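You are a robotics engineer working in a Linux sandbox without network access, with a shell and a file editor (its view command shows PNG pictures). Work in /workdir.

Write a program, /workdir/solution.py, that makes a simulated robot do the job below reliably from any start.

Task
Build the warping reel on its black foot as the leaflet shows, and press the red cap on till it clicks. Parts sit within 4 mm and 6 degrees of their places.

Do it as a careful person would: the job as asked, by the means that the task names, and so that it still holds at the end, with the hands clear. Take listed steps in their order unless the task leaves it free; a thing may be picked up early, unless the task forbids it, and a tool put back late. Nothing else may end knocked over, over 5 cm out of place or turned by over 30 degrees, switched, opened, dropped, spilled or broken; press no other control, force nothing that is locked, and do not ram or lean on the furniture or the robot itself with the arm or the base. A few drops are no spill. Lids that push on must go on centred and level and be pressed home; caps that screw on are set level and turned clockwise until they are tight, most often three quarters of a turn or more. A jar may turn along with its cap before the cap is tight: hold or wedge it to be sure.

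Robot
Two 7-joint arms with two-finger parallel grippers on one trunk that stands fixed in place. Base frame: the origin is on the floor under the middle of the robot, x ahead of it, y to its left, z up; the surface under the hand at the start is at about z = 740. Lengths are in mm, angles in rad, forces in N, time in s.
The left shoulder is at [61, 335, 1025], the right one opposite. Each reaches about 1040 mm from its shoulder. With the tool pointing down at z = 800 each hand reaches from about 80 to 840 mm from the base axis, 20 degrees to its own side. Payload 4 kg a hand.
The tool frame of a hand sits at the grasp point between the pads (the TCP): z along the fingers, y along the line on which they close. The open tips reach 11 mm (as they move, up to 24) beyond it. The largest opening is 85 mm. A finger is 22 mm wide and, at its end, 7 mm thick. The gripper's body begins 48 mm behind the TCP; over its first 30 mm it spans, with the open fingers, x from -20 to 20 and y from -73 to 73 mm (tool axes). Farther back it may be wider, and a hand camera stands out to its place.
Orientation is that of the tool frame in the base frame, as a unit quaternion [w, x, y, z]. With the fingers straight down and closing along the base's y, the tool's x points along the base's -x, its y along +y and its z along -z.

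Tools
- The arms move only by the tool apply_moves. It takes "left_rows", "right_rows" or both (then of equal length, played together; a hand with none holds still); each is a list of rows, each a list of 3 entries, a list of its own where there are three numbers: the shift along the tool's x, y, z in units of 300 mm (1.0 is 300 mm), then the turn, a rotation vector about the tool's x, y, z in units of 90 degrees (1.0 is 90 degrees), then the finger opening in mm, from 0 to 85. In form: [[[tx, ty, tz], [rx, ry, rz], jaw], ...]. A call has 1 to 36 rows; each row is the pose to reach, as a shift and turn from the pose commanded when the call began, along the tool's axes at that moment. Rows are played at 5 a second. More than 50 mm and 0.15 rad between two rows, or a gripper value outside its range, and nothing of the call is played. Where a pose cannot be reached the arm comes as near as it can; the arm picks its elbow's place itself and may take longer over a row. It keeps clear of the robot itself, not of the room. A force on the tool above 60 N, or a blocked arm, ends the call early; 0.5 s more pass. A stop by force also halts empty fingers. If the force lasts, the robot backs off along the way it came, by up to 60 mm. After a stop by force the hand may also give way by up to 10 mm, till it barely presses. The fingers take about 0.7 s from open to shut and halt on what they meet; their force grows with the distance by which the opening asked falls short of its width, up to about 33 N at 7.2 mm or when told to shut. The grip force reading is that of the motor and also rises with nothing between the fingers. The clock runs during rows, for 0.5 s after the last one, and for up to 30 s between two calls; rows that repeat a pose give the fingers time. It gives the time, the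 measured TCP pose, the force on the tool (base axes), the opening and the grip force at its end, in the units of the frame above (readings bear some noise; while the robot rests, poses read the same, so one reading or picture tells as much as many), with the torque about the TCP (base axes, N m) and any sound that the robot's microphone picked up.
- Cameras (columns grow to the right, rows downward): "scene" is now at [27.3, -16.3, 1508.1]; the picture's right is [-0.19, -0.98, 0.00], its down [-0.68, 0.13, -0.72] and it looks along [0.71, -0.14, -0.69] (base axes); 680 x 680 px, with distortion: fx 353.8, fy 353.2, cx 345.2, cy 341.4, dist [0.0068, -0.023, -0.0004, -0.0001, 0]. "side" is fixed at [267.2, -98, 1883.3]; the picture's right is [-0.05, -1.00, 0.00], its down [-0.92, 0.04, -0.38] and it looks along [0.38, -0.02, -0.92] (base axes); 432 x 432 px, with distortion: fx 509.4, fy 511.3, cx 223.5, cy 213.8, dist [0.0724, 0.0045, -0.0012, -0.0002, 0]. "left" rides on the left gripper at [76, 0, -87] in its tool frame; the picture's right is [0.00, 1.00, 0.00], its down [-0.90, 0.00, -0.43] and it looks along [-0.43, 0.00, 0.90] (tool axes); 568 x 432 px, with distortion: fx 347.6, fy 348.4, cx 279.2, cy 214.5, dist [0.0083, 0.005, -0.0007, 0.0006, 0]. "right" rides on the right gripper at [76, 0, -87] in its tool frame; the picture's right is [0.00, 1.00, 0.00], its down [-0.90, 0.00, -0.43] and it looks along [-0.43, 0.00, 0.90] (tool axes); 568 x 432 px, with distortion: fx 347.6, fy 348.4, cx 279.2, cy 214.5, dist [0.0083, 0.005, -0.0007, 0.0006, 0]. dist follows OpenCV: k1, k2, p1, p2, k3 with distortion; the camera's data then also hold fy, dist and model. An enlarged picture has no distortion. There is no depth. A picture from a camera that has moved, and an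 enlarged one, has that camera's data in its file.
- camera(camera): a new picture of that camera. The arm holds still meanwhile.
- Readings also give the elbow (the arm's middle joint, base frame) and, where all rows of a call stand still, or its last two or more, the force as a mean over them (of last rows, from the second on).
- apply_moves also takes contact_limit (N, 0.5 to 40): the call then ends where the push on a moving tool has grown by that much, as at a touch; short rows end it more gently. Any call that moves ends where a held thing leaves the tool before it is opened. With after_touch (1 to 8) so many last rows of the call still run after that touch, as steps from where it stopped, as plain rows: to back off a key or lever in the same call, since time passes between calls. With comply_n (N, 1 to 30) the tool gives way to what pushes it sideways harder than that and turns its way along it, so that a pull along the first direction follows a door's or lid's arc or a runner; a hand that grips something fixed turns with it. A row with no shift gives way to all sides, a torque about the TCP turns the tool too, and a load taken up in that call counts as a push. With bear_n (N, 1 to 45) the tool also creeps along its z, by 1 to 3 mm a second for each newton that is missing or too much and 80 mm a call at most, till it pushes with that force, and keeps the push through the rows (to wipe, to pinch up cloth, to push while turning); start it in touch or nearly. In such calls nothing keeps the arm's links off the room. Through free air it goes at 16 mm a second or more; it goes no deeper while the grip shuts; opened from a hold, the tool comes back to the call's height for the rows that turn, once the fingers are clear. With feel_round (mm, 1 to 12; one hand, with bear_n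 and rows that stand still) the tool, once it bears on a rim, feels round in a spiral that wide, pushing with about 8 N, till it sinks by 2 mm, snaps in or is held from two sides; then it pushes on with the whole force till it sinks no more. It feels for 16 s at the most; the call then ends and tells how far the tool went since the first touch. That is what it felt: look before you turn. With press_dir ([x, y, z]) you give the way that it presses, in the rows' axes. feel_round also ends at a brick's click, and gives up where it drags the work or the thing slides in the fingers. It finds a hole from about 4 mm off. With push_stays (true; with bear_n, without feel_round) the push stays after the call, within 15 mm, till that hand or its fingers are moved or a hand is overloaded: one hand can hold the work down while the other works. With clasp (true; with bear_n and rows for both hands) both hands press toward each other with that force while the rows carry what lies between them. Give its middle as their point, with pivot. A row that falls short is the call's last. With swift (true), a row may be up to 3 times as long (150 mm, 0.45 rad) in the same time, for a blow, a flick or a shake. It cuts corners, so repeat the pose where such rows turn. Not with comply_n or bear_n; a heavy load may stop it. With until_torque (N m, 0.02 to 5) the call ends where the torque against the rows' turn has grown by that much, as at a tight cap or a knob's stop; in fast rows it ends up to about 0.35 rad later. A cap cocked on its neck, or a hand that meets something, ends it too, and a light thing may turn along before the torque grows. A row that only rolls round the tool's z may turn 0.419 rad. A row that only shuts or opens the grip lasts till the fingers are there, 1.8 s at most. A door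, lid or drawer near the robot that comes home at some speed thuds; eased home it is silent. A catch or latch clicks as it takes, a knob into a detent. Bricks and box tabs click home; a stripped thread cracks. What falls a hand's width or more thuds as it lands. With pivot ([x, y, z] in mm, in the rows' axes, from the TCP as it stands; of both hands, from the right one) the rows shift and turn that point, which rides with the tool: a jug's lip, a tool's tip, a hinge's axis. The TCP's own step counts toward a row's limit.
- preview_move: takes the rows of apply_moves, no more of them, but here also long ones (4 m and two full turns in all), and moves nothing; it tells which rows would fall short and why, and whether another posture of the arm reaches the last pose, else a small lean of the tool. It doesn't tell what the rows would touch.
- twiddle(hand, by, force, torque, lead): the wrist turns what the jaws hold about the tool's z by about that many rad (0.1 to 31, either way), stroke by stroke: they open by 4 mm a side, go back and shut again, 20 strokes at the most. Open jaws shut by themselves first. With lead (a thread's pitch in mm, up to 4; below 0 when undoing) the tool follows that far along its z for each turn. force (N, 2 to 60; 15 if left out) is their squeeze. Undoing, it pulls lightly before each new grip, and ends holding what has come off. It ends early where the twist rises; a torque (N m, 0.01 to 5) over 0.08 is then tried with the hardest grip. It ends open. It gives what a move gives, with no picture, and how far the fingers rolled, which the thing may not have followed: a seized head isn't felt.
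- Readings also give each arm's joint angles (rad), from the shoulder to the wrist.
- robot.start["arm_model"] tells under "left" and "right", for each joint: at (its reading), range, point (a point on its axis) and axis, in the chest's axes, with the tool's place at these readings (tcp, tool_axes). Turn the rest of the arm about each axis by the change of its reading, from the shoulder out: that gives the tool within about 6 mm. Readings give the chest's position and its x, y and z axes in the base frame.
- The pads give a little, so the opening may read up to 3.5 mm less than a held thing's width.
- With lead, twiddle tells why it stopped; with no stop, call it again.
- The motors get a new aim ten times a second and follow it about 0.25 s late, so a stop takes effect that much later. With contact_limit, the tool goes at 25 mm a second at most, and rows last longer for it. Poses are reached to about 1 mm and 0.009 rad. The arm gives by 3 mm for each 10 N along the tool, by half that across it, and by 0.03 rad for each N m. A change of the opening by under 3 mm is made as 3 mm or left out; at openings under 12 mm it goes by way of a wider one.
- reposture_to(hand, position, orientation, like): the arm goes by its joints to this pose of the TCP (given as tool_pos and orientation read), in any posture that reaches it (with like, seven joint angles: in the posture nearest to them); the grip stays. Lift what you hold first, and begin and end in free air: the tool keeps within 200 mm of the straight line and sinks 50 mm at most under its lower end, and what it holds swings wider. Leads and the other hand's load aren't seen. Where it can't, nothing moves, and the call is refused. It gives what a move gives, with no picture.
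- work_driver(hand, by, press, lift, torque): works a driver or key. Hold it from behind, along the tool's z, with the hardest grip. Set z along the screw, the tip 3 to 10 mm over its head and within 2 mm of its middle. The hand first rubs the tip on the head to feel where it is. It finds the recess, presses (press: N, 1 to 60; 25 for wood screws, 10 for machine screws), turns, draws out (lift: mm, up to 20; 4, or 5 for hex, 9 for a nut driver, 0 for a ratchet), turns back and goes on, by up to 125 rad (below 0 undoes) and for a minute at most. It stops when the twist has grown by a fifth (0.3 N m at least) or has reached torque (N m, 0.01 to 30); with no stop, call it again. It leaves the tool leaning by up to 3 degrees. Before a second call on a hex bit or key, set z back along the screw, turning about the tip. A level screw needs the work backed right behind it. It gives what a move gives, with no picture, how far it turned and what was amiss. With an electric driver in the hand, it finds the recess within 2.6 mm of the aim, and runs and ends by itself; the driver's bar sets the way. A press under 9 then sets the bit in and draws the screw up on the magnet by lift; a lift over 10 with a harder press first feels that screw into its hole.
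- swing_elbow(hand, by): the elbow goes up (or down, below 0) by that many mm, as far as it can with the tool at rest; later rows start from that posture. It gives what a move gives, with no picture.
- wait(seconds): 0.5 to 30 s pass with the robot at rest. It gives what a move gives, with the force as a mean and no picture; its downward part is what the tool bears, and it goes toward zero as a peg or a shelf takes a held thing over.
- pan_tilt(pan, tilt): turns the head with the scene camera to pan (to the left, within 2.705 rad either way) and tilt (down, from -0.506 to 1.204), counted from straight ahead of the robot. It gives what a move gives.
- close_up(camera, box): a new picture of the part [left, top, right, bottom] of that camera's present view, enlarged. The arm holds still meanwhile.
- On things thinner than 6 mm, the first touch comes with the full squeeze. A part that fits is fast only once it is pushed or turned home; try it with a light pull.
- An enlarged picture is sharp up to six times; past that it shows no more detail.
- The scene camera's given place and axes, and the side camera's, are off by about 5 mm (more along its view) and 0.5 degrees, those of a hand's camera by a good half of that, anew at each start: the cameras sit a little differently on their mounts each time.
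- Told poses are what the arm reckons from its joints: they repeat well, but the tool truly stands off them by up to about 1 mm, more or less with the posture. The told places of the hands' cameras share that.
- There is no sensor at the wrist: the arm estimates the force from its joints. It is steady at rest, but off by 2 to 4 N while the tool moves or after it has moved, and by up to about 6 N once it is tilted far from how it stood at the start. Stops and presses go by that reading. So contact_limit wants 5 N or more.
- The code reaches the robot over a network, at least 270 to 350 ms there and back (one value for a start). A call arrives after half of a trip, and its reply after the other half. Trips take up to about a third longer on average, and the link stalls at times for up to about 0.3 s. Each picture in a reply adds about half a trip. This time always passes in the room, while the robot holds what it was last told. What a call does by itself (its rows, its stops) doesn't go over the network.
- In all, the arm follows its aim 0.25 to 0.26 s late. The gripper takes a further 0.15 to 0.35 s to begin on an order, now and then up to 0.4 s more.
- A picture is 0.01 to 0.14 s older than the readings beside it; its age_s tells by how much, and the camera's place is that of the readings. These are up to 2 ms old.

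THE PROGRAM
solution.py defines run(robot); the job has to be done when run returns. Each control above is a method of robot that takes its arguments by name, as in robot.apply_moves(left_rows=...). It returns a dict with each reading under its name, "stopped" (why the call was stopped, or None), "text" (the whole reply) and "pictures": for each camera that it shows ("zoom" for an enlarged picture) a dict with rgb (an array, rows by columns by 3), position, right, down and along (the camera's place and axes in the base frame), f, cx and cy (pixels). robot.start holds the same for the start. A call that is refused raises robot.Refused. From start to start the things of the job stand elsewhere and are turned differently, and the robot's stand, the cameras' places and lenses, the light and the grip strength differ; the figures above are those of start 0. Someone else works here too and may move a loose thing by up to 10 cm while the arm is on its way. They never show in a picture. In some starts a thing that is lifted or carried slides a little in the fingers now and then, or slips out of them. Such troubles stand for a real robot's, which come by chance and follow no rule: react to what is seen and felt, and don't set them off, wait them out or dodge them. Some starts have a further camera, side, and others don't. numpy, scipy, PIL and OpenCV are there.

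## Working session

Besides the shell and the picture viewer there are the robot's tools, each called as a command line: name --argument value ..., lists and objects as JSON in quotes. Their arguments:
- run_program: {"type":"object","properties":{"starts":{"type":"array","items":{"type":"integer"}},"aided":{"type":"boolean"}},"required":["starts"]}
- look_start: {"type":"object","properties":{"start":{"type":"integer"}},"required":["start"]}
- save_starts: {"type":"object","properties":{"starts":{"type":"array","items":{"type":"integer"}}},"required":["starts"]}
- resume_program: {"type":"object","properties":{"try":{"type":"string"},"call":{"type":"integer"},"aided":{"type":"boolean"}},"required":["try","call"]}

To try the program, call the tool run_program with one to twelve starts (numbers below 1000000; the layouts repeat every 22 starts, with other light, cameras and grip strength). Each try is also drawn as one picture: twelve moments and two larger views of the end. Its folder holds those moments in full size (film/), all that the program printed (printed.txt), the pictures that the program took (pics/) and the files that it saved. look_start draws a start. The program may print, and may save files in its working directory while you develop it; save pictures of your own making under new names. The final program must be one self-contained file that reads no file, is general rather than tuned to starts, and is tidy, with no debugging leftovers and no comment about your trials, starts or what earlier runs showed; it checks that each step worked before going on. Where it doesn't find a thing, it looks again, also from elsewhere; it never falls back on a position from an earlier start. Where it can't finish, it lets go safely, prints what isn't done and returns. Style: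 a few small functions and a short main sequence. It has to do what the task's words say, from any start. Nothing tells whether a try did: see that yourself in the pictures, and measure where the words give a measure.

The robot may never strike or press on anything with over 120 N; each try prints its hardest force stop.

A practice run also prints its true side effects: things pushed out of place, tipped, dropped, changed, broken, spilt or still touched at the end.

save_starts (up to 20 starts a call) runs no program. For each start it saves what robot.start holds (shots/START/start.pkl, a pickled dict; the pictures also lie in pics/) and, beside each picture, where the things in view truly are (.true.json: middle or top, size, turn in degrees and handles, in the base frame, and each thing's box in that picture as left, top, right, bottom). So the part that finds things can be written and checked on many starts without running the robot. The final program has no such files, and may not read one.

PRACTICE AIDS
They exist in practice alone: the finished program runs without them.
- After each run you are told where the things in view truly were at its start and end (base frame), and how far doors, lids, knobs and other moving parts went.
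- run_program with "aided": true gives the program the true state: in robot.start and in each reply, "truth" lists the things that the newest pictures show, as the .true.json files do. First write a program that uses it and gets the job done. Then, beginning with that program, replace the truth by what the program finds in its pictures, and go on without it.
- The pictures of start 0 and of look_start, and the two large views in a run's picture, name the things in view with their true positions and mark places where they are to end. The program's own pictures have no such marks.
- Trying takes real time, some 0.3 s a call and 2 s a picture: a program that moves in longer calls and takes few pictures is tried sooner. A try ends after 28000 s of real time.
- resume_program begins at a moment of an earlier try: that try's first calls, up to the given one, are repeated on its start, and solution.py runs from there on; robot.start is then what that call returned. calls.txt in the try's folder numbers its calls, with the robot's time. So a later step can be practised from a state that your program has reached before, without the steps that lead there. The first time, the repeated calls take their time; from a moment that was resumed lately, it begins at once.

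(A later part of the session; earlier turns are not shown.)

```bash
cd /workdir/dev; cat p7_job.py footer.py build.sh env.py ed.py
```

```text
# ---------------------------------------------------------------- taking a part

def plan(bench, thing, steps, others):
    """The hand, grip and goal of the first of so many moves that bring a part to its seat; None if there are none."""
    tools = list(grips(thing))
    for goal in bench.resting_places(thing.shape) if steps > 1 else [bench.seat()]:
        for hand in bench.hands_for((thing.at + goal.pose[:3, 3] * (steps > 1)) / (1 + (steps > 1))):
            tool = best_grip(hand, thing, tools, goal, others, bench.balked)[1]
            if tool is not None:
                if steps == 1 or plan(bench, Thing(thing.shape, goal.pose), steps - 1, others):
                    return hand, tool, goal
                break
    return None


def choose(bench):
    """The loose part to go on next, with its plan; None if it turns out to be on its seat.

    Parts that aren't known are looked for, also from elsewhere.
    """
    def rank(part):
        wrong_way_up = shape is ARM and abs(part.pose[2, 2] - seat.pose[2, 2]) > 0.3
        return part.clearance([bench.foot, *bench.built]) > 25, wrong_way_up, norm((part.at - bench.foot.at)[:2])

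    shape, seat, count, hopeless = bench.next_shape(), bench.seat(), len(bench.built), []
    looks = chain([bench.survey], (partial(bench.inspect, np.array([x, bench.foot.at[1] + y, TABLE_Z]), shape, False)
                                   for y in (-250, 0, -500, 250, 500) for x in (780, 560)))
    while len(bench.built) == count:
        parts = [part for part in bench.loose if part.shape is shape and part not in hopeless]
        part = min(parts, key=rank, default=None)
        if (part is None or all(rank(part)[:2])) and bench.missing(shape) and (look := next(looks, None)):
            look()
        elif part is None:
            raise Trouble(f"there is no {shape.name} that can be taken")
        elif not part.sure:
            in_rack = shape is STAVE and bench.rack and bench.rack.gap(part.corners()) < -5
            bench.inspect(carry(bench.rack.pose, (39, 0, 70)) if in_rack else part.at, shape, True)
            bench.loose = [other for other in bench.loose if other is not part]
        else:
            for steps in (1, 2, 3):
                if move := plan(bench, part, steps, bench.things(but=part)):
                    return part, *move
            if norm((part.at - seat.pose[:3, 3])[:2]) < 8:
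                raise Trouble(f"a {shape.name} is stuck over its seat")
            hopeless.append(part)
    return None


def take(bench, hand, thing, tool):
    """Looks at the part once more from just over it, then grips and lifts it."""
    shape, others = thing.shape, bench.things(but=thing)
    bench.bring_in(hand)
    bench.balked.append(thing.pose @ tool)
    hand.opening = width_across(shape, tool) + 13
    hover = HOVER + 33 * (thing.corners()[:, 2].max() > (thing.pose @ tool)[2, 3] + 15)
    hand.travel(shift(z=hover) @ thing.pose @ tool, bench.things(), [thing.pose @ tool])
    thing.sure = False
    if not refit(thing, [hand.view(thing.surroundings(16))], others, 5, (2, 2, 0.4, 0.5, 0.5, 2), 0.55):
        bench.balked.pop()
        raise Trouble(f"the {shape.name} is not where it was")
    target = thing.pose @ tool
    free = hand.move(shift(z=hover) @ target) and hand.feel((14 - hover) * UP, 10)
    if free:
        hand.settle(shift(z=14) @ target, 0.6)
        free = hand.feel(-14 * UP, 7, 12) or hand.pose[2, 3] < target[2, 3] + (5 if shape is ARM else 1.5)
    if not free:
        hand.move(shift(z=30) @ hand.aim)
        raise Trouble(f"something is in the way of the fingers at the {shape.name}")
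    hand.set_fingers(0)
    if abs(hand.width - width_across(shape, tool) + 0.75) > 3.25:
        hand.set_fingers(width_across(shape, tool) + 13)
        hand.move(shift(z=HOVER) @ hand.aim)
        raise Trouble(f"the fingers missed the {shape.name}")
    grip = inv(hand.pose) @ thing.pose
    hand.held, hand.grip = thing, shift(y=-carry(grip, nearest_on_axis(shape, tool))[1]) @ grip
    bench.loose.remove(thing)
    bench.balked.clear()
    bench.begun = len(bench.built) + 1
    lift(bench, hand)


def nearest_on_axis(shape, tool):
    """The point of the part's long axis that lies between the pads."""
    return tool[:3, 3] * {ARM: (1, 0, 0), STAVE: (0, 0, 1)}.get(shape, (0, 0, 0))


def lift(bench, hand):
    """Lifts the part as far as nothing is over it, unless it is on the axle."""
    things = bench.things()
    if norm((hand.held.at - bench.foot.at)[:2]) > 8:
        least = min(hand.clearance(hand.aim, things), 3) - 1.5
        way = next((z - 5 for z in range(10, 50, 5) if hand.clearance(shift(z=z) @ hand.aim, things) < least), 45)
        hand.move(shift(z=way) @ hand.aim, step=15)
    elif not bench.on_axle(hand.held):
        hand.feel((TABLE_Z + AXLE_TOP + 10 - hand.held.lowest()) * UP, 8)


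def measure_held(hand, views, others=()):
    """Finds how the part sits in the fingers, where it may have slid. An arm can't roll between the flat pads."""
    shape, pad = hand.held.shape, carry(hand.pose, (0, 0, 12))
    slips = [(0, 0), (-5, 0), (5, 0), (-11, 0), (11, 0), (0, 5), (-5, 5), (5, 5), (0, 11)]
    guesses = [Thing(shape, shift(z=-sunk) @ turn(*angle * hand.pose[:3, 1], about=pad) @ hand.held.pose)
               for angle, sunk in slips]
    slack = (2, 2, 2, 0 if shape is ARM else 3, 3, 2)
    best, score = best_of(guesses, views, others, slack, 6, axes=hand.held.pose[:3, :3])
    if score < 0.45:
        raise Trouble(f"the {shape.name} doesn't show in the fingers")
    hand.held.pose, hand.grip = best.pose, inv(hand.pose) @ best.pose


def let_go(hand):
    hand.held = None
    hand.set_fingers(round(hand.width) + 12)
    hand.move(hand.aim @ shift(z=-32), step=15)


def put_down(bench, hand, goals):
    """Puts the held part down at the first of these goals that the hand can get to, or leaves it on the axle."""
    part = hand.held
    if bench.on_axle(part):
        return let_go(hand)
    poses = (goal.best(hand, inv(hand.grip), bench.things())[1] for goal in goals)
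    pose = next((pose for pose in poses if pose is not None), None)
    if pose is None:
        raise Trouble(f"there is no place to put the {part.shape.name} down")
    hand.travel(shift(z=25) @ pose @ inv(hand.grip), bench.things(), [pose @ inv(hand.grip)], pause=2)
    with suppress(Trouble):
        measure_held(hand, [hand.view(part.surroundings(10))])
    hand.move(shift(z=22) @ pose @ inv(hand.grip))
    hand.settle(shift(z=22) @ pose @ inv(hand.grip), 0.6)
    hand.feel(-24 * UP, 6, 7)
    part.pose, part.sure = shift(*(part.at - pose[:3, 3])[:2]) @ pose, True
    bench.loose.append(part)
    let_go(hand)


# ---------------------------------------------------------------- putting a part on

def stand_by(bench, hand, over, mate):
    """A pose close to the one over the seat, and not yet tried, from which the camera sees what the part goes on."""
    around = mate + circle(11, 0, count=8)[:, :3]
    for way, swing in product((22, 30, 38, 46, 56, 68, 82), (180, 90, -90, 135, -135)):
        pose = aside(over, swing, way, 6)
        if (not any(solid.hides(around, hand.camera_pose(pose)[:3, 3], 1).any() for solid in hand.solids(pose))
                and hand.reaches(pose) and hand.clearance(pose, bench.things()) > 6
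                and all(span(tried, pose) > 20 for tried in bench.balked)):
            bench.balked.append(pose)
            return pose
    raise Trouble(f"there is no place from which to see the seat of the {hand.held.shape.name}")


def measure_seat(bench, hand, views, seat):
    """The seat as the views show it, from the hole or the axle's tip that the part goes on."""
    shape = hand.held.shape
    bench.follow_foot(views[0], [hand.held])
    bench.follow_arms(views, [hand.held])
    now = bench.seat().pose
    if shape is STAVE:
        outward = bearing(now[:3, 3] - bench.foot.at)
        mate, others = Thing(ARM_END, shift(*now[:2, 3], TABLE_Z + LOWER_CROSS) @ turn(z=outward)), []
    else:
        mate, others = Thing(AXLE_TIP, bench.foot.pose), bench.built
    if not refit(mate, views[1:], [hand.held, *others], 6, (1, 1, 2 if shape is STAVE else 0.3, 0, 0, 0), 0.35):
        raise Trouble(f"the seat of the {shape.name} doesn't show")
    spin = wrapped(bearing(now[:3, 0]) - bearing(seat[:3, 0]), 180) if shape is ARM and bench.parts(ARM) else 0
    return frame((*mate.at[:2], now[2, 3]), (turn(z=spin) @ seat)[:3, :3])


def line_up(bench, hand, goal):
    """Brings the held part exactly over its seat, and gives the seat."""
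    part, seat = hand.held, goal.best(hand, inv(hand.grip), bench.things())[1]
    if seat is None:
        raise Trouble(f"the {part.shape.name} can't be brought to its seat with this grip")
    mate = seat[:3, 3] - 60 * UP if part.shape is STAVE else bench.foot.at + (AXLE_TOP - 6) * UP
    over = shift(z=goal.rise) @ seat @ inv(hand.grip)
    hand.travel(stand_by(bench, hand, over, mate), bench.things(), [over, seat @ inv(hand.grip)], pause=2)
    views = [hand.view(), hand.view(np.vstack([ball(mate, 16), ball(part.at, 32 if part.shape is RING else 20)]))]
    measure_held(hand, views)
    seat = measure_seat(bench, hand, views, seat)
    bench.balked.clear()
    over = shift(z=goal.rise) @ seat @ inv(hand.grip)
    if not hand.move(shift(z=6) @ over, over):
        raise Trouble(f"the {part.shape.name} was held up over its seat")
    hand.settle(over)
    return seat


def line_up_on_axle(bench, hand):
    """Levels a held part that is on the axle already, raises it clear of its seat and turns it; gives the seat."""
    part, views = hand.held, [hand.view(), hand.view(ball(hand.held.at, 32))]
    measure_held(hand, views, bench.fixed())
    bench.follow_arms(views, [part])
    seat = min(bench.seat().variants, key=partial(span, part.pose))
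    level = frame((*seat[:2, 3], part.at[2]), seat[:3, :3]) @ turn(z=turn_of(inv(seat) @ part.pose)[2])
    rise = max(seat[2, 3] + 21 - part.at[2], 2)
    for pose in (level, shift(z=rise) @ level, frame(level[:3, 3] + rise * UP, seat[:3, :3])):
        if not hand.feel_to(pose @ inv(hand.grip), 9):
            raise Trouble(f"the {part.shape.name} is stuck on the axle")
    return seat


def lower_to(hand, seat, height, force, speed):
    """Lowers the held part to a height over its seat, feeling round for the hole where it catches on an edge."""
    for catches in range(3):
        way = (seat[:3, 3] - hand.held.at) * (0.7, 0.7, 1) + height * UP
        if way[2] > -2.5 or hand.feel(way, force, speed):
            return True
        left = hand.held.at[2] - seat[2, 3]
        if left < 5.5 or catches == 2 or (hand.held.shape is ARM and 8 < left < 22):
            break
        if left > 8:
            hand.press(9, feel_round=2 + catches)
            seat[:2, 3] = hand.held.at[:2]
    return left < 5.5


def lower(hand, seat):
    """Lowers the held part onto its seat, wriggling an arm into the other's notch; tells whether it got there."""
    entered, notch_down = hand.held.at[2] - seat[2, 3] - 34, hand.held.shape is ARM and bool(seat[2, 2] < 0)
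    stages = [(entered, 7, 10)] if entered > 21 else [(21, 7, 10)] * notch_down
    stages += [(height, 10, 25) for height in np.arange(21, entered, 50)[::-1]]
    if not all(lower_to(hand, seat, *stage) for stage in stages):
        return False
    for height in (13, 5) if notch_down else ():
        hand.wriggle(hand.held.at[2] - seat[2, 3] - height)
    return lower_to(hand, seat, -1.5, 7, 10)


def press_home(hand):
    """Presses the cap on till it clicks; where no click is heard, a light pull tells whether it is fast."""
    for force in (14, 22, 30):
        hand.press(force)
        if hand.heard & {"snap", "click"}:
            break
    hand.press(2)
    return bool(hand.heard & {"snap", "click"}) or not hand.feel(6 * UP, 6, 4)


def put_on(bench, hand):
    """Puts the held part on its seat, lets go, and checks that it is there: the cap by its click, the rest by sight."""
    shape, count = hand.held.shape, len(bench.built)
    seat = line_up_on_axle(bench, hand) if bench.on_axle(hand.held) else line_up(bench, hand, bench.seat())
    over = hand.aim
    hand.heard.clear()
    if not (lower(hand, seat) and (shape is not CAP or press_home(hand))):
        if not bench.on_axle(hand.held):
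            hand.feel((over[2, 3] - hand.aim[2, 3]) * UP, 8)
        raise Trouble(f"the {shape.name} doesn't go home")
    let_go(hand)
    if shape is CAP:
        bench.built.append(Thing(shape, seat))
    else:
        bench.loose += bench.check_seat([hand.view(Thing(shape, seat).surroundings(18))], True, seat)
    if len(bench.built) == count:
        raise Trouble(f"the {shape.name} doesn't sit right")


# ---------------------------------------------------------------- the job

def add_part(bench, failures):
    """Puts the next part on the reel. After a failure it looks round again, or takes the part afresh."""
    shape, count = bench.next_shape(), len(bench.built)
    hand = next((hand for hand in bench.hands if hand.held), None)
    if hand and failures % 3 == 0:
        put_down(bench, hand, bench.resting_places(shape))
    if failures and not (hand and hand.held):
        bench.take_stock()
    for _ in range(4):
        if hand and hand.held:
            return put_on(bench, hand)
        if len(bench.built) > count or not (choice := choose(bench)):
            return None
        part, hand, tool, goal = choice
        take(bench, hand, part, tool)
        if not goal.is_seat:
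            put_down(bench, hand, chain([goal], bench.resting_places(shape)))
    raise Trouble(f"no good grip on the {shape.name} was found")


def persist(robot, step, tries):
    """Does a step, telling it how often it has failed, till it works; tells whether it did."""
    for failures in range(tries):
        try:
            step(failures)
            return True
        except (Trouble, robot.Refused) as trouble:
            print(trouble)
    return False


def stand_back(bench, hand, failures):
    """Lets go of what the hand still holds, on the table or else on what is under it, and clears the hand away."""
    if hand.held and not failures:
        put_down(bench, hand, bench.resting_places(hand.held.shape))
    if hand.held:
        hand.feel((TABLE_Z - hand.held.lowest()) * UP, 7)
        let_go(hand)
    if failures:
        hand.move(shift(z=30) @ hand.aim)
    hand.park(bench.things())


def run(robot):
    bench = Bench(robot)
    going = persist(robot, lambda failures: bench.get_ready(), 3)
    while going and bench.next_shape():
        going = persist(robot, partial(add_part, bench), 10)
    for hand in bench.hands:
        persist(robot, partial(stand_back, bench, hand), 3)
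    if not going:
        print("Not done:", ", ".join(shape.name for shape in ORDER[len(bench.built):]))


# ================================================================ DEV FOOTER
_MAXT=4; _DROPS=__DROPS__; _SAVE=__SAVE__; _STATE='__STATE__'
import time as _time, pickle as _pickle, traceback as _tb, inspect as _insp
_S = dict(n=0, bench=None, truth={}, t0=_time.time())
def _desc(t):
    return f"{t.shape.name or 'x'} {np.round(t.at,1).tolist()} yaw {bearing(t.pose[:3,0]):.1f} lean {np.round(np.degrees(np.arcsin(np.clip(t.pose[:2,2],-1,1))),1).tolist()}{'' if t.pose[2,2]>0 else ' DOWN'}"
def _log(*a):
    b=_S['bench']; print(f"[{b.left.readings.get('time',0):.0f}s #{_S['n']}]" if b else '', *a)
class _Robot:
    def __init__(s, r): s._r=r; s.start=r.start
    def __getattr__(s, name):
        f=getattr(s._r,name)
        if not callable(f) or isinstance(f,type): return f
        def g(**k):
            r=f(**k); _S['n']+=1
            if 'truth' in r: _S['truth']=r['truth']
            if r.get('stopped'): _log('   stopped:',r['stopped'][:110])
            for key in r:
                if 'sound' in key or 'hear' in key: _log('   SOUND',repr(key),r[key],[l for l in r['text'].splitlines() if str(r[key]) in l])
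            for p in r.get('pictures',{}).values(): p['call']=_S['n']
            return r
        return g
def _ov(tag, things, views, others=()):
    ims=[]
    for view in views:
        im=np.clip(view.rgb,0,255).astype(np.uint8)[:,:,::-1].copy()
        for t in things:
            P,_=visible_edges([t],view,[o for o in list(others)+list(things) if o is not t])
            for u,v in view.pixels(P): cv2.circle(im,(int(round(u*16)),int(round(v*16))),10,(255,255,0),-1,cv2.LINE_AA,4)
        ims.append(cv2.copyMakeBorder(im,0,max(0,440-im.shape[0]),0,0,cv2.BORDER_CONSTANT))
    h=min(i.shape[0] for i in ims)
    cv2.imwrite(f"ov_{_S['n']:03d}_{tag}.jpg",np.hstack([i[:h] for i in ims]),[1,88])
_names={id(v):k for k,v in list(globals().items()) if isinstance(v,Shape)}
def _dump(tag, views, **extra):
    b=_S['bench']; T=lambda t:t and (_names[id(t.shape)],t.pose.copy(),t.sure)
    _pickle.dump(dict(tag=tag,views=[(v._call,v._corr,v._hand) for v in views],foot=T(b.foot),leaflet=T(b.leaflet),rack=T(b.rack),built=[T(t) for t in b.built],loose=[T(t) for t in b.loose],table=b.table,
        hands={h.name:(h.pose,T(h.held),h.grip,h.correction) for h in (b.left,b.right)},truth=_S['truth'],**extra),open(f"st_{_S['n']:03d}_{tag}.pkl",'wb'))
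_vi=View.__init__
def _view_init(s,picture,correction=np.eye(4),hand=()):
    _vi(s,picture,correction,hand); s._call=np.array(picture['position']).tolist()+[picture['f'],picture['cx'],picture['cy']]; s._corr=correction; s._hand=(hand[0].pose,hand[0].shape.corners[:,1].max()*2-15) if len(hand) else None
View.__init__=_view_init
def _wrap(owner,name,after=None,before=None):
    f=owner[name] if isinstance(owner,dict) else getattr(owner,name)
    def g(*a,**k):
        if before: before(*a,**k)
        r=None
        try:
            r=f(*a,**k); return r
        finally:
            if after:
                try: after(r,*a,**k)
                except Exception: _tb.print_exc()
    if isinstance(owner,dict): owner[name]=g
    else: setattr(owner,name,g)
_G=globals()
_wrap(Bench,'__init__',lambda r,b,*a:_S.update(bench=b))
_wrap(Bench,'find_fixtures',lambda r,b:_log('fixtures',_desc(b.foot),_desc(b.leaflet)))
_wrap(Bench,'calibrate',lambda r,b,h:_log('calib',h.name,np.round(h.correction[:3,3],2),np.round(turn_of(h.correction),2),_desc(b.foot)))
def _after_scan(r,b,views,shape,sure=None):
    _log('scan',len(views),shape.name,'' if sure is None else 'sure')
    if len(views)>1 or shape is STAVE: _ov('scan',b.things(),views)
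    for t in b.loose+[b.rack]*(STAVE is shape and b.rack is not None):
        if t.shape is shape or t is b.rack: _log('     ',_desc(t),t.sure,round(likeness([t],views,b.things(but=t)),2))
_wrap(Bench,'scan',_after_scan,lambda b,views,shape,sure=None:_dump('scan_'+_names[id(shape)],views,shape=_names[id(shape)]))
def _after_fit(r,thing,views,others,*a,**k):
    who=_insp.stack()[2].function
    if who=='<genexpr>': who=_insp.stack()[3].function
    if who in ('take','measure_seat','calibrate','follow_foot','inspect'): _log('   fit',who,_desc(thing),r,round(likeness([thing],views,others),2))
    if who in ('take',): _ov(who,[thing],views,others); _dump(who,views,thing=(_names[id(thing.shape)],thing.pose))
_wrap(_G,'refit',_after_fit)
def _after_best(r,guesses,views,others,*a,**k):
    who=_insp.stack()[2].function
    if who=='spot_on_seat':
        _log('   seated?',_desc(r[0]),round(r[1],2),round(colour_share(r[0],views,others),2))
        if _insp.stack()[4].function=='put_on': _ov('seated',[r[0]],views,others); _dump('seated',views,thing=(_names[id(r[0].shape)],r[0].pose))
_wrap(_G,'best_of',_after_best)
def _tool(p): return f"at {np.round(p[:3,3],1).tolist()} head {wrapped(bearing(p[:3,1])+90):.0f} tilt {np.degrees(np.arccos(-p[2,2])):.0f}"
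_wrap(_G,'take',lambda r,b,h,t,tool:_log('took',h.name,h.width,_tool(h.pose),h.readings[h.name+'_joint angles']),lambda b,h,t,tool:_log('TAKE',_desc(t),_tool(t.pose@tool)))
def _before_held(h,views,o=()): _S['g0']=h.held.pose.copy(); _dump('held',views)
_wrap(_G,'measure_held',lambda r,h,views,o=():_log('held',_desc(h.held),'moved',np.round(h.held.at-_S['g0'][:3,3],1),np.round(turn_of(h.held.pose@inv(_S['g0'])),1),round(likeness([h.held],views,o),2)),_before_held)
_wrap(_G,'measure_seat',lambda r,b,h,views,seat:(_log('seat',r is not None and np.round(r[:3,3],1),_tool(h.pose),h.readings[h.name+'_joint angles']),_ov('seat',[h.held,b.foot]+b.built,views)))
_wrap(_G,'lower',lambda r,h,seat:_log('lowered:',r,'off',h.held and np.round(h.held.at-seat[:3,3],1),h.readings[h.name+'_ft_force']),lambda h,seat:_log('over: off',np.round(h.held.at-seat[:3,3],1)))
_wrap(_G,'let_go',lambda r,h:_log('   let go',np.round(h.pose[:3,3]-(_S['lg']@shift(z=-32))[:3,3],1)) if norm(h.pose[:3,3]-(_S['lg']@shift(z=-32))[:3,3])>2.5 else 0,lambda h:_S.update(lg=h.pose))
def _save(r,b,shape):
    T=lambda t:t and (_names[id(t.shape)],t.pose.copy(),t.sure)
    small=lambda p:{k:(np.zeros(v.shape,np.uint8) if k=='rgb' else v) for k,v in p.items()}
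    st={k:v for k,v in b.robot.start.items() if k not in ('pictures','truth')}; st['pictures']={k:small(v) for k,v in b.robot.start['pictures'].items()}
    b.left.note(b.robot.wait(seconds=0.5))
    d=dict(green=np.packbits(b.overview.colours['green']>0),ov=(b.overview.f,b.overview.centre,b.overview.pose,b.overview.rgb.shape),start=st,head=small(b.head_picture),hc=b.head_correction,table=b.table,foot=T(b.foot),leaflet=T(b.leaflet),rack=T(b.rack),built=[T(t) for t in b.built],loose=[T(t) for t in b.loose],
           hands={h.name:(h.aim,h.opening,h.correction) for h in (b.left,b.right)},n=_S['n'])
    import zlib; open(f"bench_{_S['n']}.z",'wb').write(zlib.compress(_pickle.dumps(d))); _log('SAVED',len(b.built),'built')
if _SAVE:
    _wrap(_G,'put_on',lambda r,b,h:h.held or _save(r,b,None)); _wrap(Bench,'get_ready',lambda r,b:_save(r,b,None))
if _STATE:
    import zlib,base64
    _D=_pickle.loads(zlib.decompress(base64.b64decode(_STATE))); _S['n']=_D['n']
    def _T(t):
        if not t: return None
        x=Thing(_G[t[0]],t[1]); x.sure=t[2]; return x
    def _restore(b):
        b.head_picture,b.head_correction,b.table=_D['head'],_D['hc'],_D['table']
        b.foot,b.leaflet,b.rack=_T(_D['foot']),_T(_D['leaflet']),_T(_D['rack']); b.built=[_T(t) for t in _D['built']]; b.loose=[_T(t) for t in _D['loose']]
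        if 'ov' in _D:
            v=b.overview=View.__new__(View); v.f,v.centre,v.pose,sh=_D['ov']; v.eye=v.pose[:3,3]; v.colours={'green':np.unpackbits(_D['green'])[:sh[0]*sh[1]].reshape(sh[:2]).astype(np.float32)}
        for h in (b.left,b.right): h.aim,h.opening,h.correction=_D['hands'][h.name]
    Bench.get_ready=_restore
_play=Hand.play
def _drop_play(h,poses,**k):
    b=_S['bench']; n=len(b.built)
    if h.held and _DROPS.get(n) and {'travel','line_up'}<={f.function for f in _insp.stack()}:
        i=max(1,int(len(poses)*_DROPS[n].pop(0))); _play(h,poses[:i]); _log('DROP',_desc(h.held)); h.opening=round(h.width)+15
        h.held=None; _play(h,poses[i:i+2] or poses[-1:]); h.opening=0; _play(h,[h.aim]*3)
        raise Trouble('test drop')
    ok=_play(h,poses,**k)
    if 'bear_n' in k or k.get('contact_limit')==16: _log('   PRESS',{a:v for a,v in k.items() if a!='press_dir'},np.round(poses[-1][:3,3],1),np.round(h.pose[:3,3],1),h.readings[h.name+'_ft_force'],h.readings.get('the '+h.name+' tool went since the first touch'))
    elif not ok and h.readings['stopped'] and h.held: _log('   held at',np.round(h.held.at,1),h.readings[h.name+'_ft_force'])
    elif not ok and not h.readings['stopped']:
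        m=inv(poses[-1])@h.pose; _log('   MISSED',h.name,np.round(m[:3,3],1),np.round(turn_of(m),1),h.joints.tolist(),_tool(poses[-1]),len(poses))
    return ok
Hand.play=_drop_play
def _timed(owner,name):
    t=[]
    _wrap(owner,name,lambda r,*a,**k:(lambda d:d>1.5 and _log('   CPU',name,round(d,1)))(_time.process_time()-t.pop()),lambda *a,**k:t.append(_time.process_time()))
for _o,_n in ((_G,'plan'),(Hand,'travel'),(Bench,'scan'),(Hand,'viewpoints'),(_G,'measure_held'),(_G,'find_rack'),(Bench,'seat'),(_G,'stand_by')): _timed(_o,_n)
_ea=Hand.ease
def _ease(h,poses): e=_ea(h,poses); _S.setdefault('ease',[]).append(round(float(e),2)); return e
Hand.ease=_ease
def _after_travel(r,h,*a,**k):
    e=_S.pop('ease',[]); now=h.linkage.leeway(h.joints,[h.pose],0)[0]
    if len(e)>1 or now<0.4 or min(e,default=0)<0.35: _log('   travel',h.name,e,'now',round(now,2),h.joints.tolist())
_wrap(Hand,'travel',_after_travel)
_ti=Trouble.__init__
class _Abort(Exception): pass
def _trouble(s,*a):
    _ti(s,*a); _log('TROUBLE',*a); k=len(_S['bench'].built); _S.setdefault('tr',[]).append(k)
    if _S['tr'].count(k)>_MAXT: raise _Abort()
Trouble.__init__=_trouble
_run=run
def run(robot):
    r=_Robot(robot)
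    if _STATE: r.start={**_D['start'],**{k:v for k,v in robot.start.items() if k!='pictures'}}
    try: _run(r)
    except _Abort: pass
    finally: _log('END wall',round(_time.time()-_S['t0']),'cpu',round(_time.process_time()))
#!/bin/bash
# build.sh [final | nosave | path/to/bench_N.z]
cd /workdir; cat dev/p[0-9]_*.py > solution.py
if [ "$1" != final ]; then python3 - "$1" <<'E' >> solution.py
import sys,base64,os
a=sys.argv[1]; st=base64.b64encode(open(a,'rb').read()).decode() if os.path.isfile(a) else ''
print(open('dev/footer.py').read().replace('__SAVE__',str(a!='nosave')).replace('__STATE__',st).replace('__DROPS__',os.environ.get('DROPS','{}')))
E
fi
python3 -c "import ast;ast.parse(open('/workdir/solution.py').read())"; wc -l solution.py
import glob
for _f in sorted(glob.glob('/workdir/dev/p[0-9]_*.py'))+['/workdir/dev/dbg.py']: exec(compile(open(_f).read(),_f,'exec'))
def sub(f,a,b,n=1):
    f='/workdir/dev/'+f; s=open(f).read(); assert s.count(a)>=1,(f,a); assert n!=1 or s.count(a)==1,('many',f,a); open(f,'w').write(s.replace(a,b))
def block(f,start,end,new):
    f='/workdir/dev/'+f; s=open(f).read(); a=s.index(start); b=s.index(end,a+1) if end else len(s); open(f,'w').write(s[:a]+new+s[b:])
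```

```bash
cd /workdir/dev; sed -n 1,45p p4_hand.py; cat dbg.py mock.py mockall.sh brief2.sh; ls /workdir/runs | tail -30
```

```text
# ---------------------------------------------------------------- the hands

class Trouble(Exception):
    """A step went wrong, and has to be tried afresh."""


def width_across(shape, tool):
    """How wide a part is between the fingers, given the tool's pose in the part's own axes."""
    return {RING: 54, STAVE: 18, CAP: 22}.get(shape) or (26 if abs(tool[1, 1]) > 0.7 else 18)


class Linkage:
    """The joints of an arm. It follows rows with the least turn of its joints, so its posture can be foreseen."""

    def __init__(self, model, chest):
        self.zero, self.ends = np.array(model["at"]), np.array(model["range"])
        self.points, self.axes = carry(chest, model["point"]), unit(np.array(model["axis"])) @ chest[:3, :3].T
        self.tool = chest @ frame(model["tcp"], np.transpose(model["tool_axes"]))

    def place(self, joints):
        """The tool's pose, a point on each joint's axis, and how each joint moves the tool."""
        turns = Rotation.from_rotvec(self.axes * (joints - self.zero)[:, None]).as_matrix()
        steps = [frame(point - axes @ point, axes) for point, axes in zip(self.points, turns)]
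        links = np.array(list(accumulate(steps, np.matmul)))
        tool, axes = links[-1] @ self.tool, np.einsum("kij,kj->ki", links[:, :3, :3], self.axes)
        points = np.einsum("kij,kj->ki", links[:, :3, :3], self.points) + links[:, :3, 3]
        return tool, points, np.hstack([np.cross(axes, tool[:3, 3] - points) / 300, axes])

    def leeway(self, joints, poses, sway):
        """At each of these poses, how far (in rad) the joints are from their ends and the elbow from hanging low.

        `sway` first moves the elbow aside, to allow for what can't be foreseen.
        """
        joints, leeway = joints + sway * np.linalg.svd(self.place(joints)[2].T)[2][-1], []
        for pose in poses:
            for _ in range(2):
                tool, points, slope = self.place(joints)
                miss = np.r_[(pose - tool)[:3, 3] / 300, np.radians(turn_of(pose @ inv(tool)))]
                joints += slope @ np.linalg.solve(slope.T @ slope + 0.001 * np.eye(6), miss)
            upper_arm, reach = points[[3, 5]] - points[1]
            droop = np.radians(angle_between(np.cross(reach, upper_arm), np.cross(reach, UP)))
            room = np.minimum(joints - self.ends[:, 0], self.ends[:, 1] - joints) * (1, 1, 1, 5, 1, 3, 1)
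            leeway.append(min(room.min(), 1.7 - droop))
        return np.array(leeway)

# dev helpers: exec'd on top of the solution's namespace
import json, glob
def load(f, corr=np.eye(4), opening=None):
    d=json.load(open(f.replace('.png','.json'))); d={k:(np.array(v) if isinstance(v,list) else v) for k,v in d.items()}
    d['rgb']=cv2.imread(f)[:,:,::-1].copy(); v=View(d,corr)
    if opening is not None: v.hand=hand_at(v.pose@inv(corr)@inv(CAMERA_MOUNT),opening)
    return v
def overlay(view, things, others=(), k=1):
    im=np.clip(view.rgb,0,255).astype(np.uint8)[:,:,::-1].copy()
    if k!=1: im=cv2.resize(im,None,fx=k,fy=k,interpolation=cv2.INTER_CUBIC)
    if things:
        P,_=visible_edges(things,view,others)
        for u,v in view.pixels(P):
            cv2.circle(im,(int(round(((u+.5)*k-.5)*16)),int(round(((v+.5)*k-.5)*16))),12,(255,255,0),-1,cv2.LINE_AA,4)
    return im
def classes(view):
    im=np.zeros(view.rgb.shape,np.uint8)
    for n,c in dict(green=(0,90,0),grey=(80,80,80),tan=(110,170,200),orange=(0,120,255),red=(0,0,255),white=(255,255,255)).items(): im[view.colours[n]>0]=c
    return im
def sheet(ims,cols=3,w=568,out='/tmp/m.png'):
    ims=[cv2.resize(i,(w,int(i.shape[0]*w/i.shape[1])),interpolation=cv2.INTER_AREA) for i in ims]; h=max(i.shape[0] for i in ims)
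    W=np.zeros((h*((len(ims)+cols-1)//cols),w*cols,3),np.uint8)
    for k,i in enumerate(ims): W[(k//cols)*h:(k//cols)*h+i.shape[0],(k%cols)*w:(k%cols+1)*w]=i
    cv2.imwrite(out,W)
def desc(t): return f"{t.shape.name} at {np.round(t.at,2)} yaw {bearing(t.pose[:3,0]):.2f} axis {np.round(np.degrees(np.arcsin(np.clip(t.pose[:2,2],-1,1))),1)}{'' if t.pose[2,2]>0 else ' DOWN'}"
np.set_printoptions(precision=2,suppress=True,linewidth=170)
import pickle, os
def state(f):
    """load a st_*.pkl: returns dict with Things and Views"""
    d=pickle.load(open(f,'rb')); G=globals()
    def T(t):
        if not t: return None
        x=Thing(G[t[0]],t[1].copy()); x.sure=len(t)>2 and t[2]; return x
    views=[]
    js=sorted(glob.glob(os.path.dirname(f)+'/pics/*.json'))
    for call,corr,hand in d['views']:
        best=None
        for j in js:
            m=json.load(open(j)); e=np.abs(np.array(list(m['position'])+[m['f'],m['cx'],m['cy']])-call).sum()
            e=e+1e-6*abs(int(os.path.basename(j)[:3])-1.15*int(os.path.basename(f)[3:6]))
            if best is None or e<best[0]: best=(e,j)
        v=load(best[1].replace('.json','.png'),corr); v.file=best[1]
        if hand: v.hand=hand_at(hand[0],hand[1])
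        if d['table'] is not None: v.keep_to(d['table'])
        views.append(v)
    d['views']=views
    for k in ('foot','leaflet','rack','thing'): d[k]=T(d.get(k))
    for k in ('built','loose'): d[k]=[T(t) for t in d[k]]
    d['held']={n:T(h[1]) for n,h in d['hands'].items()}
    d['fixed']=[t for t in [d['foot'],d['leaflet'],d['rack']]+d['built'] if t]
    return d
# kinematic dry run of the planner on saved layouts (no pictures, perception replaced by the truth)
exec(open('/workdir/dev/env.py').read())
import time,sys
class Fake:
    class Refused(Exception): pass
    def __init__(s,start): s.start=start; s.r={k:v for k,v in start.items() if k!='pictures'}; s.t=0; s.rows=0; s.bench=None
    def setpose(s,n,p):
        x,y,z,w=Rotation.from_matrix(p[:3,:3]).as_quat(); s.r[n+'_tool_pos']=list(p[:3,3]); s.r[n+'_orientation']=[w,x,y,z]
    def apply_moves(s,**k):
        for h in s.bench.hands:
            rows=k.get(h.name+'_rows')
            if rows:
                assert len(rows)<=36
                P=[h.aim]+[h.aim@frame(np.array(r[0])*300,turn(*np.array(r[1])*90)[:3,:3]) for r in rows]
                for a,b in zip(P,P[1:]):
                    w=inv(a)@b; assert norm(w[:3,3])<=50 and norm(turn_of(w))<=8.59,(norm(w[:3,3]),norm(turn_of(w)))
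                s.follow(h,P); s.setpose(h.name,P[-1]); s.t+=len(rows)/5+0.85
                j=rows[-1][2]; s.r[h.name+'_gripper_width']=j if j>0 else s.w
        s.r['text']='snap' if 'bear_n' in k else ''; s.r['stopped']=None
        return dict(s.r)
    def follow(s,h,P,q=None):
        q=np.array(h.joints if q is None else q); L=h.linkage
        for a,b in zip(P,P[1:]):
            for pose in [between(a,b,k/3) for k in (1,2,3,3)]:
                tool,points,J=L.place(q); miss=np.r_[(pose-tool)[:3,3]/300,np.radians(turn_of(pose@inv(tool)))]
                q+=J@np.linalg.solve(J.T@J+0.001*np.eye(6),miss)
            s.least=min(s.least,L.leeway(q,[b],0)[0])
        s.r[h.name+'_joint angles']=q.round(3).tolist()
    least=9
    def reposture_to(s,hand,like,**k):
        h=getattr(s.bench,hand); s.t+=3; s.follow(h,[h.rest]*4,like); s.setpose(hand,h.rest); VERB and print('     reposture'); return dict(s.r)
    def swing_elbow(s,**k): return dict(s.r)
def layout(n):
    T={}
    for f in sorted(glob.glob(f'/workdir/shots/{n}/pics/*.true.json')):
        for t in json.load(open(f))['things']: T[t['name']+str(np.round(t['centre']))]=t
    return list(T.values())
def make(n):
    st=pickle.load(open(f'/workdir/shots/{n}/start.pkl','rb')); r=Fake(st); b=Bench(r); r.bench=b; L=layout(n)
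    if not L: return None
    v=View(st['pictures']['scene']); b.overview=v; b.table=table_outline(v); foot=find_foot(v); b.leaflet=find_leaflet(v.keep_to(b.table),foot)
    for t in L:
        c=t['centre']; nm=t['name']
        if nm=='reel foot': b.foot=Thing(FOOT,shift(*c[:2],740))
        if nm=='stave rack': b.rack=Thing(RACK,shift(*c[:2],740)@turn(z=t['yaw']+90))
        sh={'cross arm':ARM,'reel stave':STAVE,'white bearing ring':RING,'red end cap':CAP}.get(nm)
        if sh: b.loose.append(Thing(sh,frame(c)@turn(z=t['yaw'])@turn(x=t['tilt'])))
    if b.foot is None: b.foot=foot
    sv=[t for t in L if t['name']=='reel stave']
    if b.rack is None and len(sv)==4: b.rack=Thing(RACK,shift(*np.mean([t['centre'] for t in sv],0)[:2],740)@turn(z=wrapped(sv[0]['yaw']+90,90))@shift(-39))
    move_all([b.leaflet],frame(b.foot.at-foot.at))
    for h in b.hands: r.setpose(h.name,h.rest); r.reposture_to(h.name,[-0.6,0.1,0,1.9,0,0.9,0.1]); h.readings.update(r.r); h.aim=h.rest
    board=[t for t in b.loose if t.shape is ARM]; c=np.mean([t.at for t in board],0)
    b.board=Thing(Shape([box((-120,120),(-110,110),(0,6))]),shift(*c[:2],740))
    return r,b
Hand.view=lambda s,p=None:type('V',(),{'keep_to':lambda s,t:s})()
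refit=lambda *a:True
measure_held=lambda *a:None
Bench.follow_foot=Bench.follow_arms=lambda *a:None
Bench.survey=lambda b:[h.park(b.things()) for h in b.hands]
Bench.is_bare=lambda b,t:t.clearance(b.things()+[b.board])>=30
def _scan(b,views,shape,sure=False):
    new=[Thing(t.shape,t.pose) for t in b.loose if t.shape is shape]
    for t in new: t.sure=True
    b.loose=[t for t in b.loose if t.shape is not shape]+new
Bench.scan=_scan
Bench.check_seat=lambda b,v,sure,seat:b.built.append(Thing(b.next_shape(),seat)) or []
_take=take
def _tool(p): return f"{np.round(p[:3,3]).tolist()} head {wrapped(bearing(p[:3,1])+90):.0f} tilt {tilt_of(p):.0f}"
def take(b,h,t,tool):
    b.robot.w=width_across(t.shape,tool); VERB and print('  take',desc(t),h.name,_tool(t.pose@tool)); _take(b,h,t,tool)
_lg=let_go
def let_go(h): VERB and print('     put',desc(h.held),_tool(h.pose)); _lg(h)
VERB=True
if __name__=='__main__':
    VERB='-v' in sys.argv
    for n in [int(a) for a in sys.argv[1:] if a.isdigit()]:
        m=make(n)
        if not m: continue
        r,b=m; t0=time.process_time(); print('start',n,'foot',b.foot.at[:2],[sum(t.shape is s for t in b.loose) for s in (ARM,STAVE,RING,CAP)],b.rack is not None)
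        if not b.rack: continue
        going=True
        for h in b.hands:
            b.bring_in(h)
            for swing, tilt, distance in ((0, 45, 300), (45, 58, 230), (0, 28, 290), (-45, 58, 230)):
                for pose in h.viewpoints(b.foot.at + 80 * UP, b.things(), (distance, distance + 40), (tilt, tilt + 10), swing): h.travel(pose,b.things())
        print('     calib least',round(r.least,2),round(r.t)); r.least=9
        while going and len(b.built)<10:
            t1=time.process_time(); going=persist(r,partial(add_part,b),2); VERB and print('     cpu',round(time.process_time()-t1,1),'least',round(r.least,2)); r.least=9
        for h in b.hands: persist(r,partial(stand_back,b,h),3)
        print('   built',len(b.built),'yaw',b.parts(ARM) and round(bearing(b.parts(ARM)[0].pose[:3,0])),'robot s',round(r.t),'cpu',round(time.process_time()-t0),flush=True)
cd /workdir; export OMP_NUM_THREADS=1 OPENBLAS_NUM_THREADS=1; (python3 dev/mock.py 0 1 2 3 4 5 7 8 -v > /tmp/mock1.txt 2>&1 &  python3 dev/mock.py 9 11 12 13 14 16 17 19 -v > /tmp/mock2.txt 2>&1; wait); cat /tmp/mock[12].txt | grep -v "take \|put " | awk '/reposture/ {printf "R "; next} /least/ && !/calib/ {printf "%s ", $NF; next} /calib/ {printf "%s | ", $3; next} /^start/ {printf "%s: ", $2; next} {print}'
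for d in runs/$1*/; do echo "== $d"; grep "^\[" $d/printed.txt | grep "TROUBLE\|stopped\|MISSED\|SOUND\|let go\|calib \|seated?.* 0\.[5-9][0-9]* [01]\.\|held \|lowered\|DROP\|END\|fit.*False\|PRESS" | grep -v "fit inspect" | sed 's/stopped in row/row/; s/: the force on the tool changed.*/ force/; s/; the commanded.*//; s/, .press_dir.*)\]}/}/; s/ yaw [-0-9.]* lean/ lean/' | cut -c1-140; done
009_start0
010_start0
011_start1
011_start12
012_start12
013_start12
014_start12
015_start12
016_start2
017_start3
018_start4
019_start4
020_start5
021_start5
022_start6
022_start7
023_start10
023_start11
023_start12
023_start13
023_start8
023_start9
024_start14
024_start15
024_start16
024_start17
024_start18
024_start19
024_start24
024_start32
```

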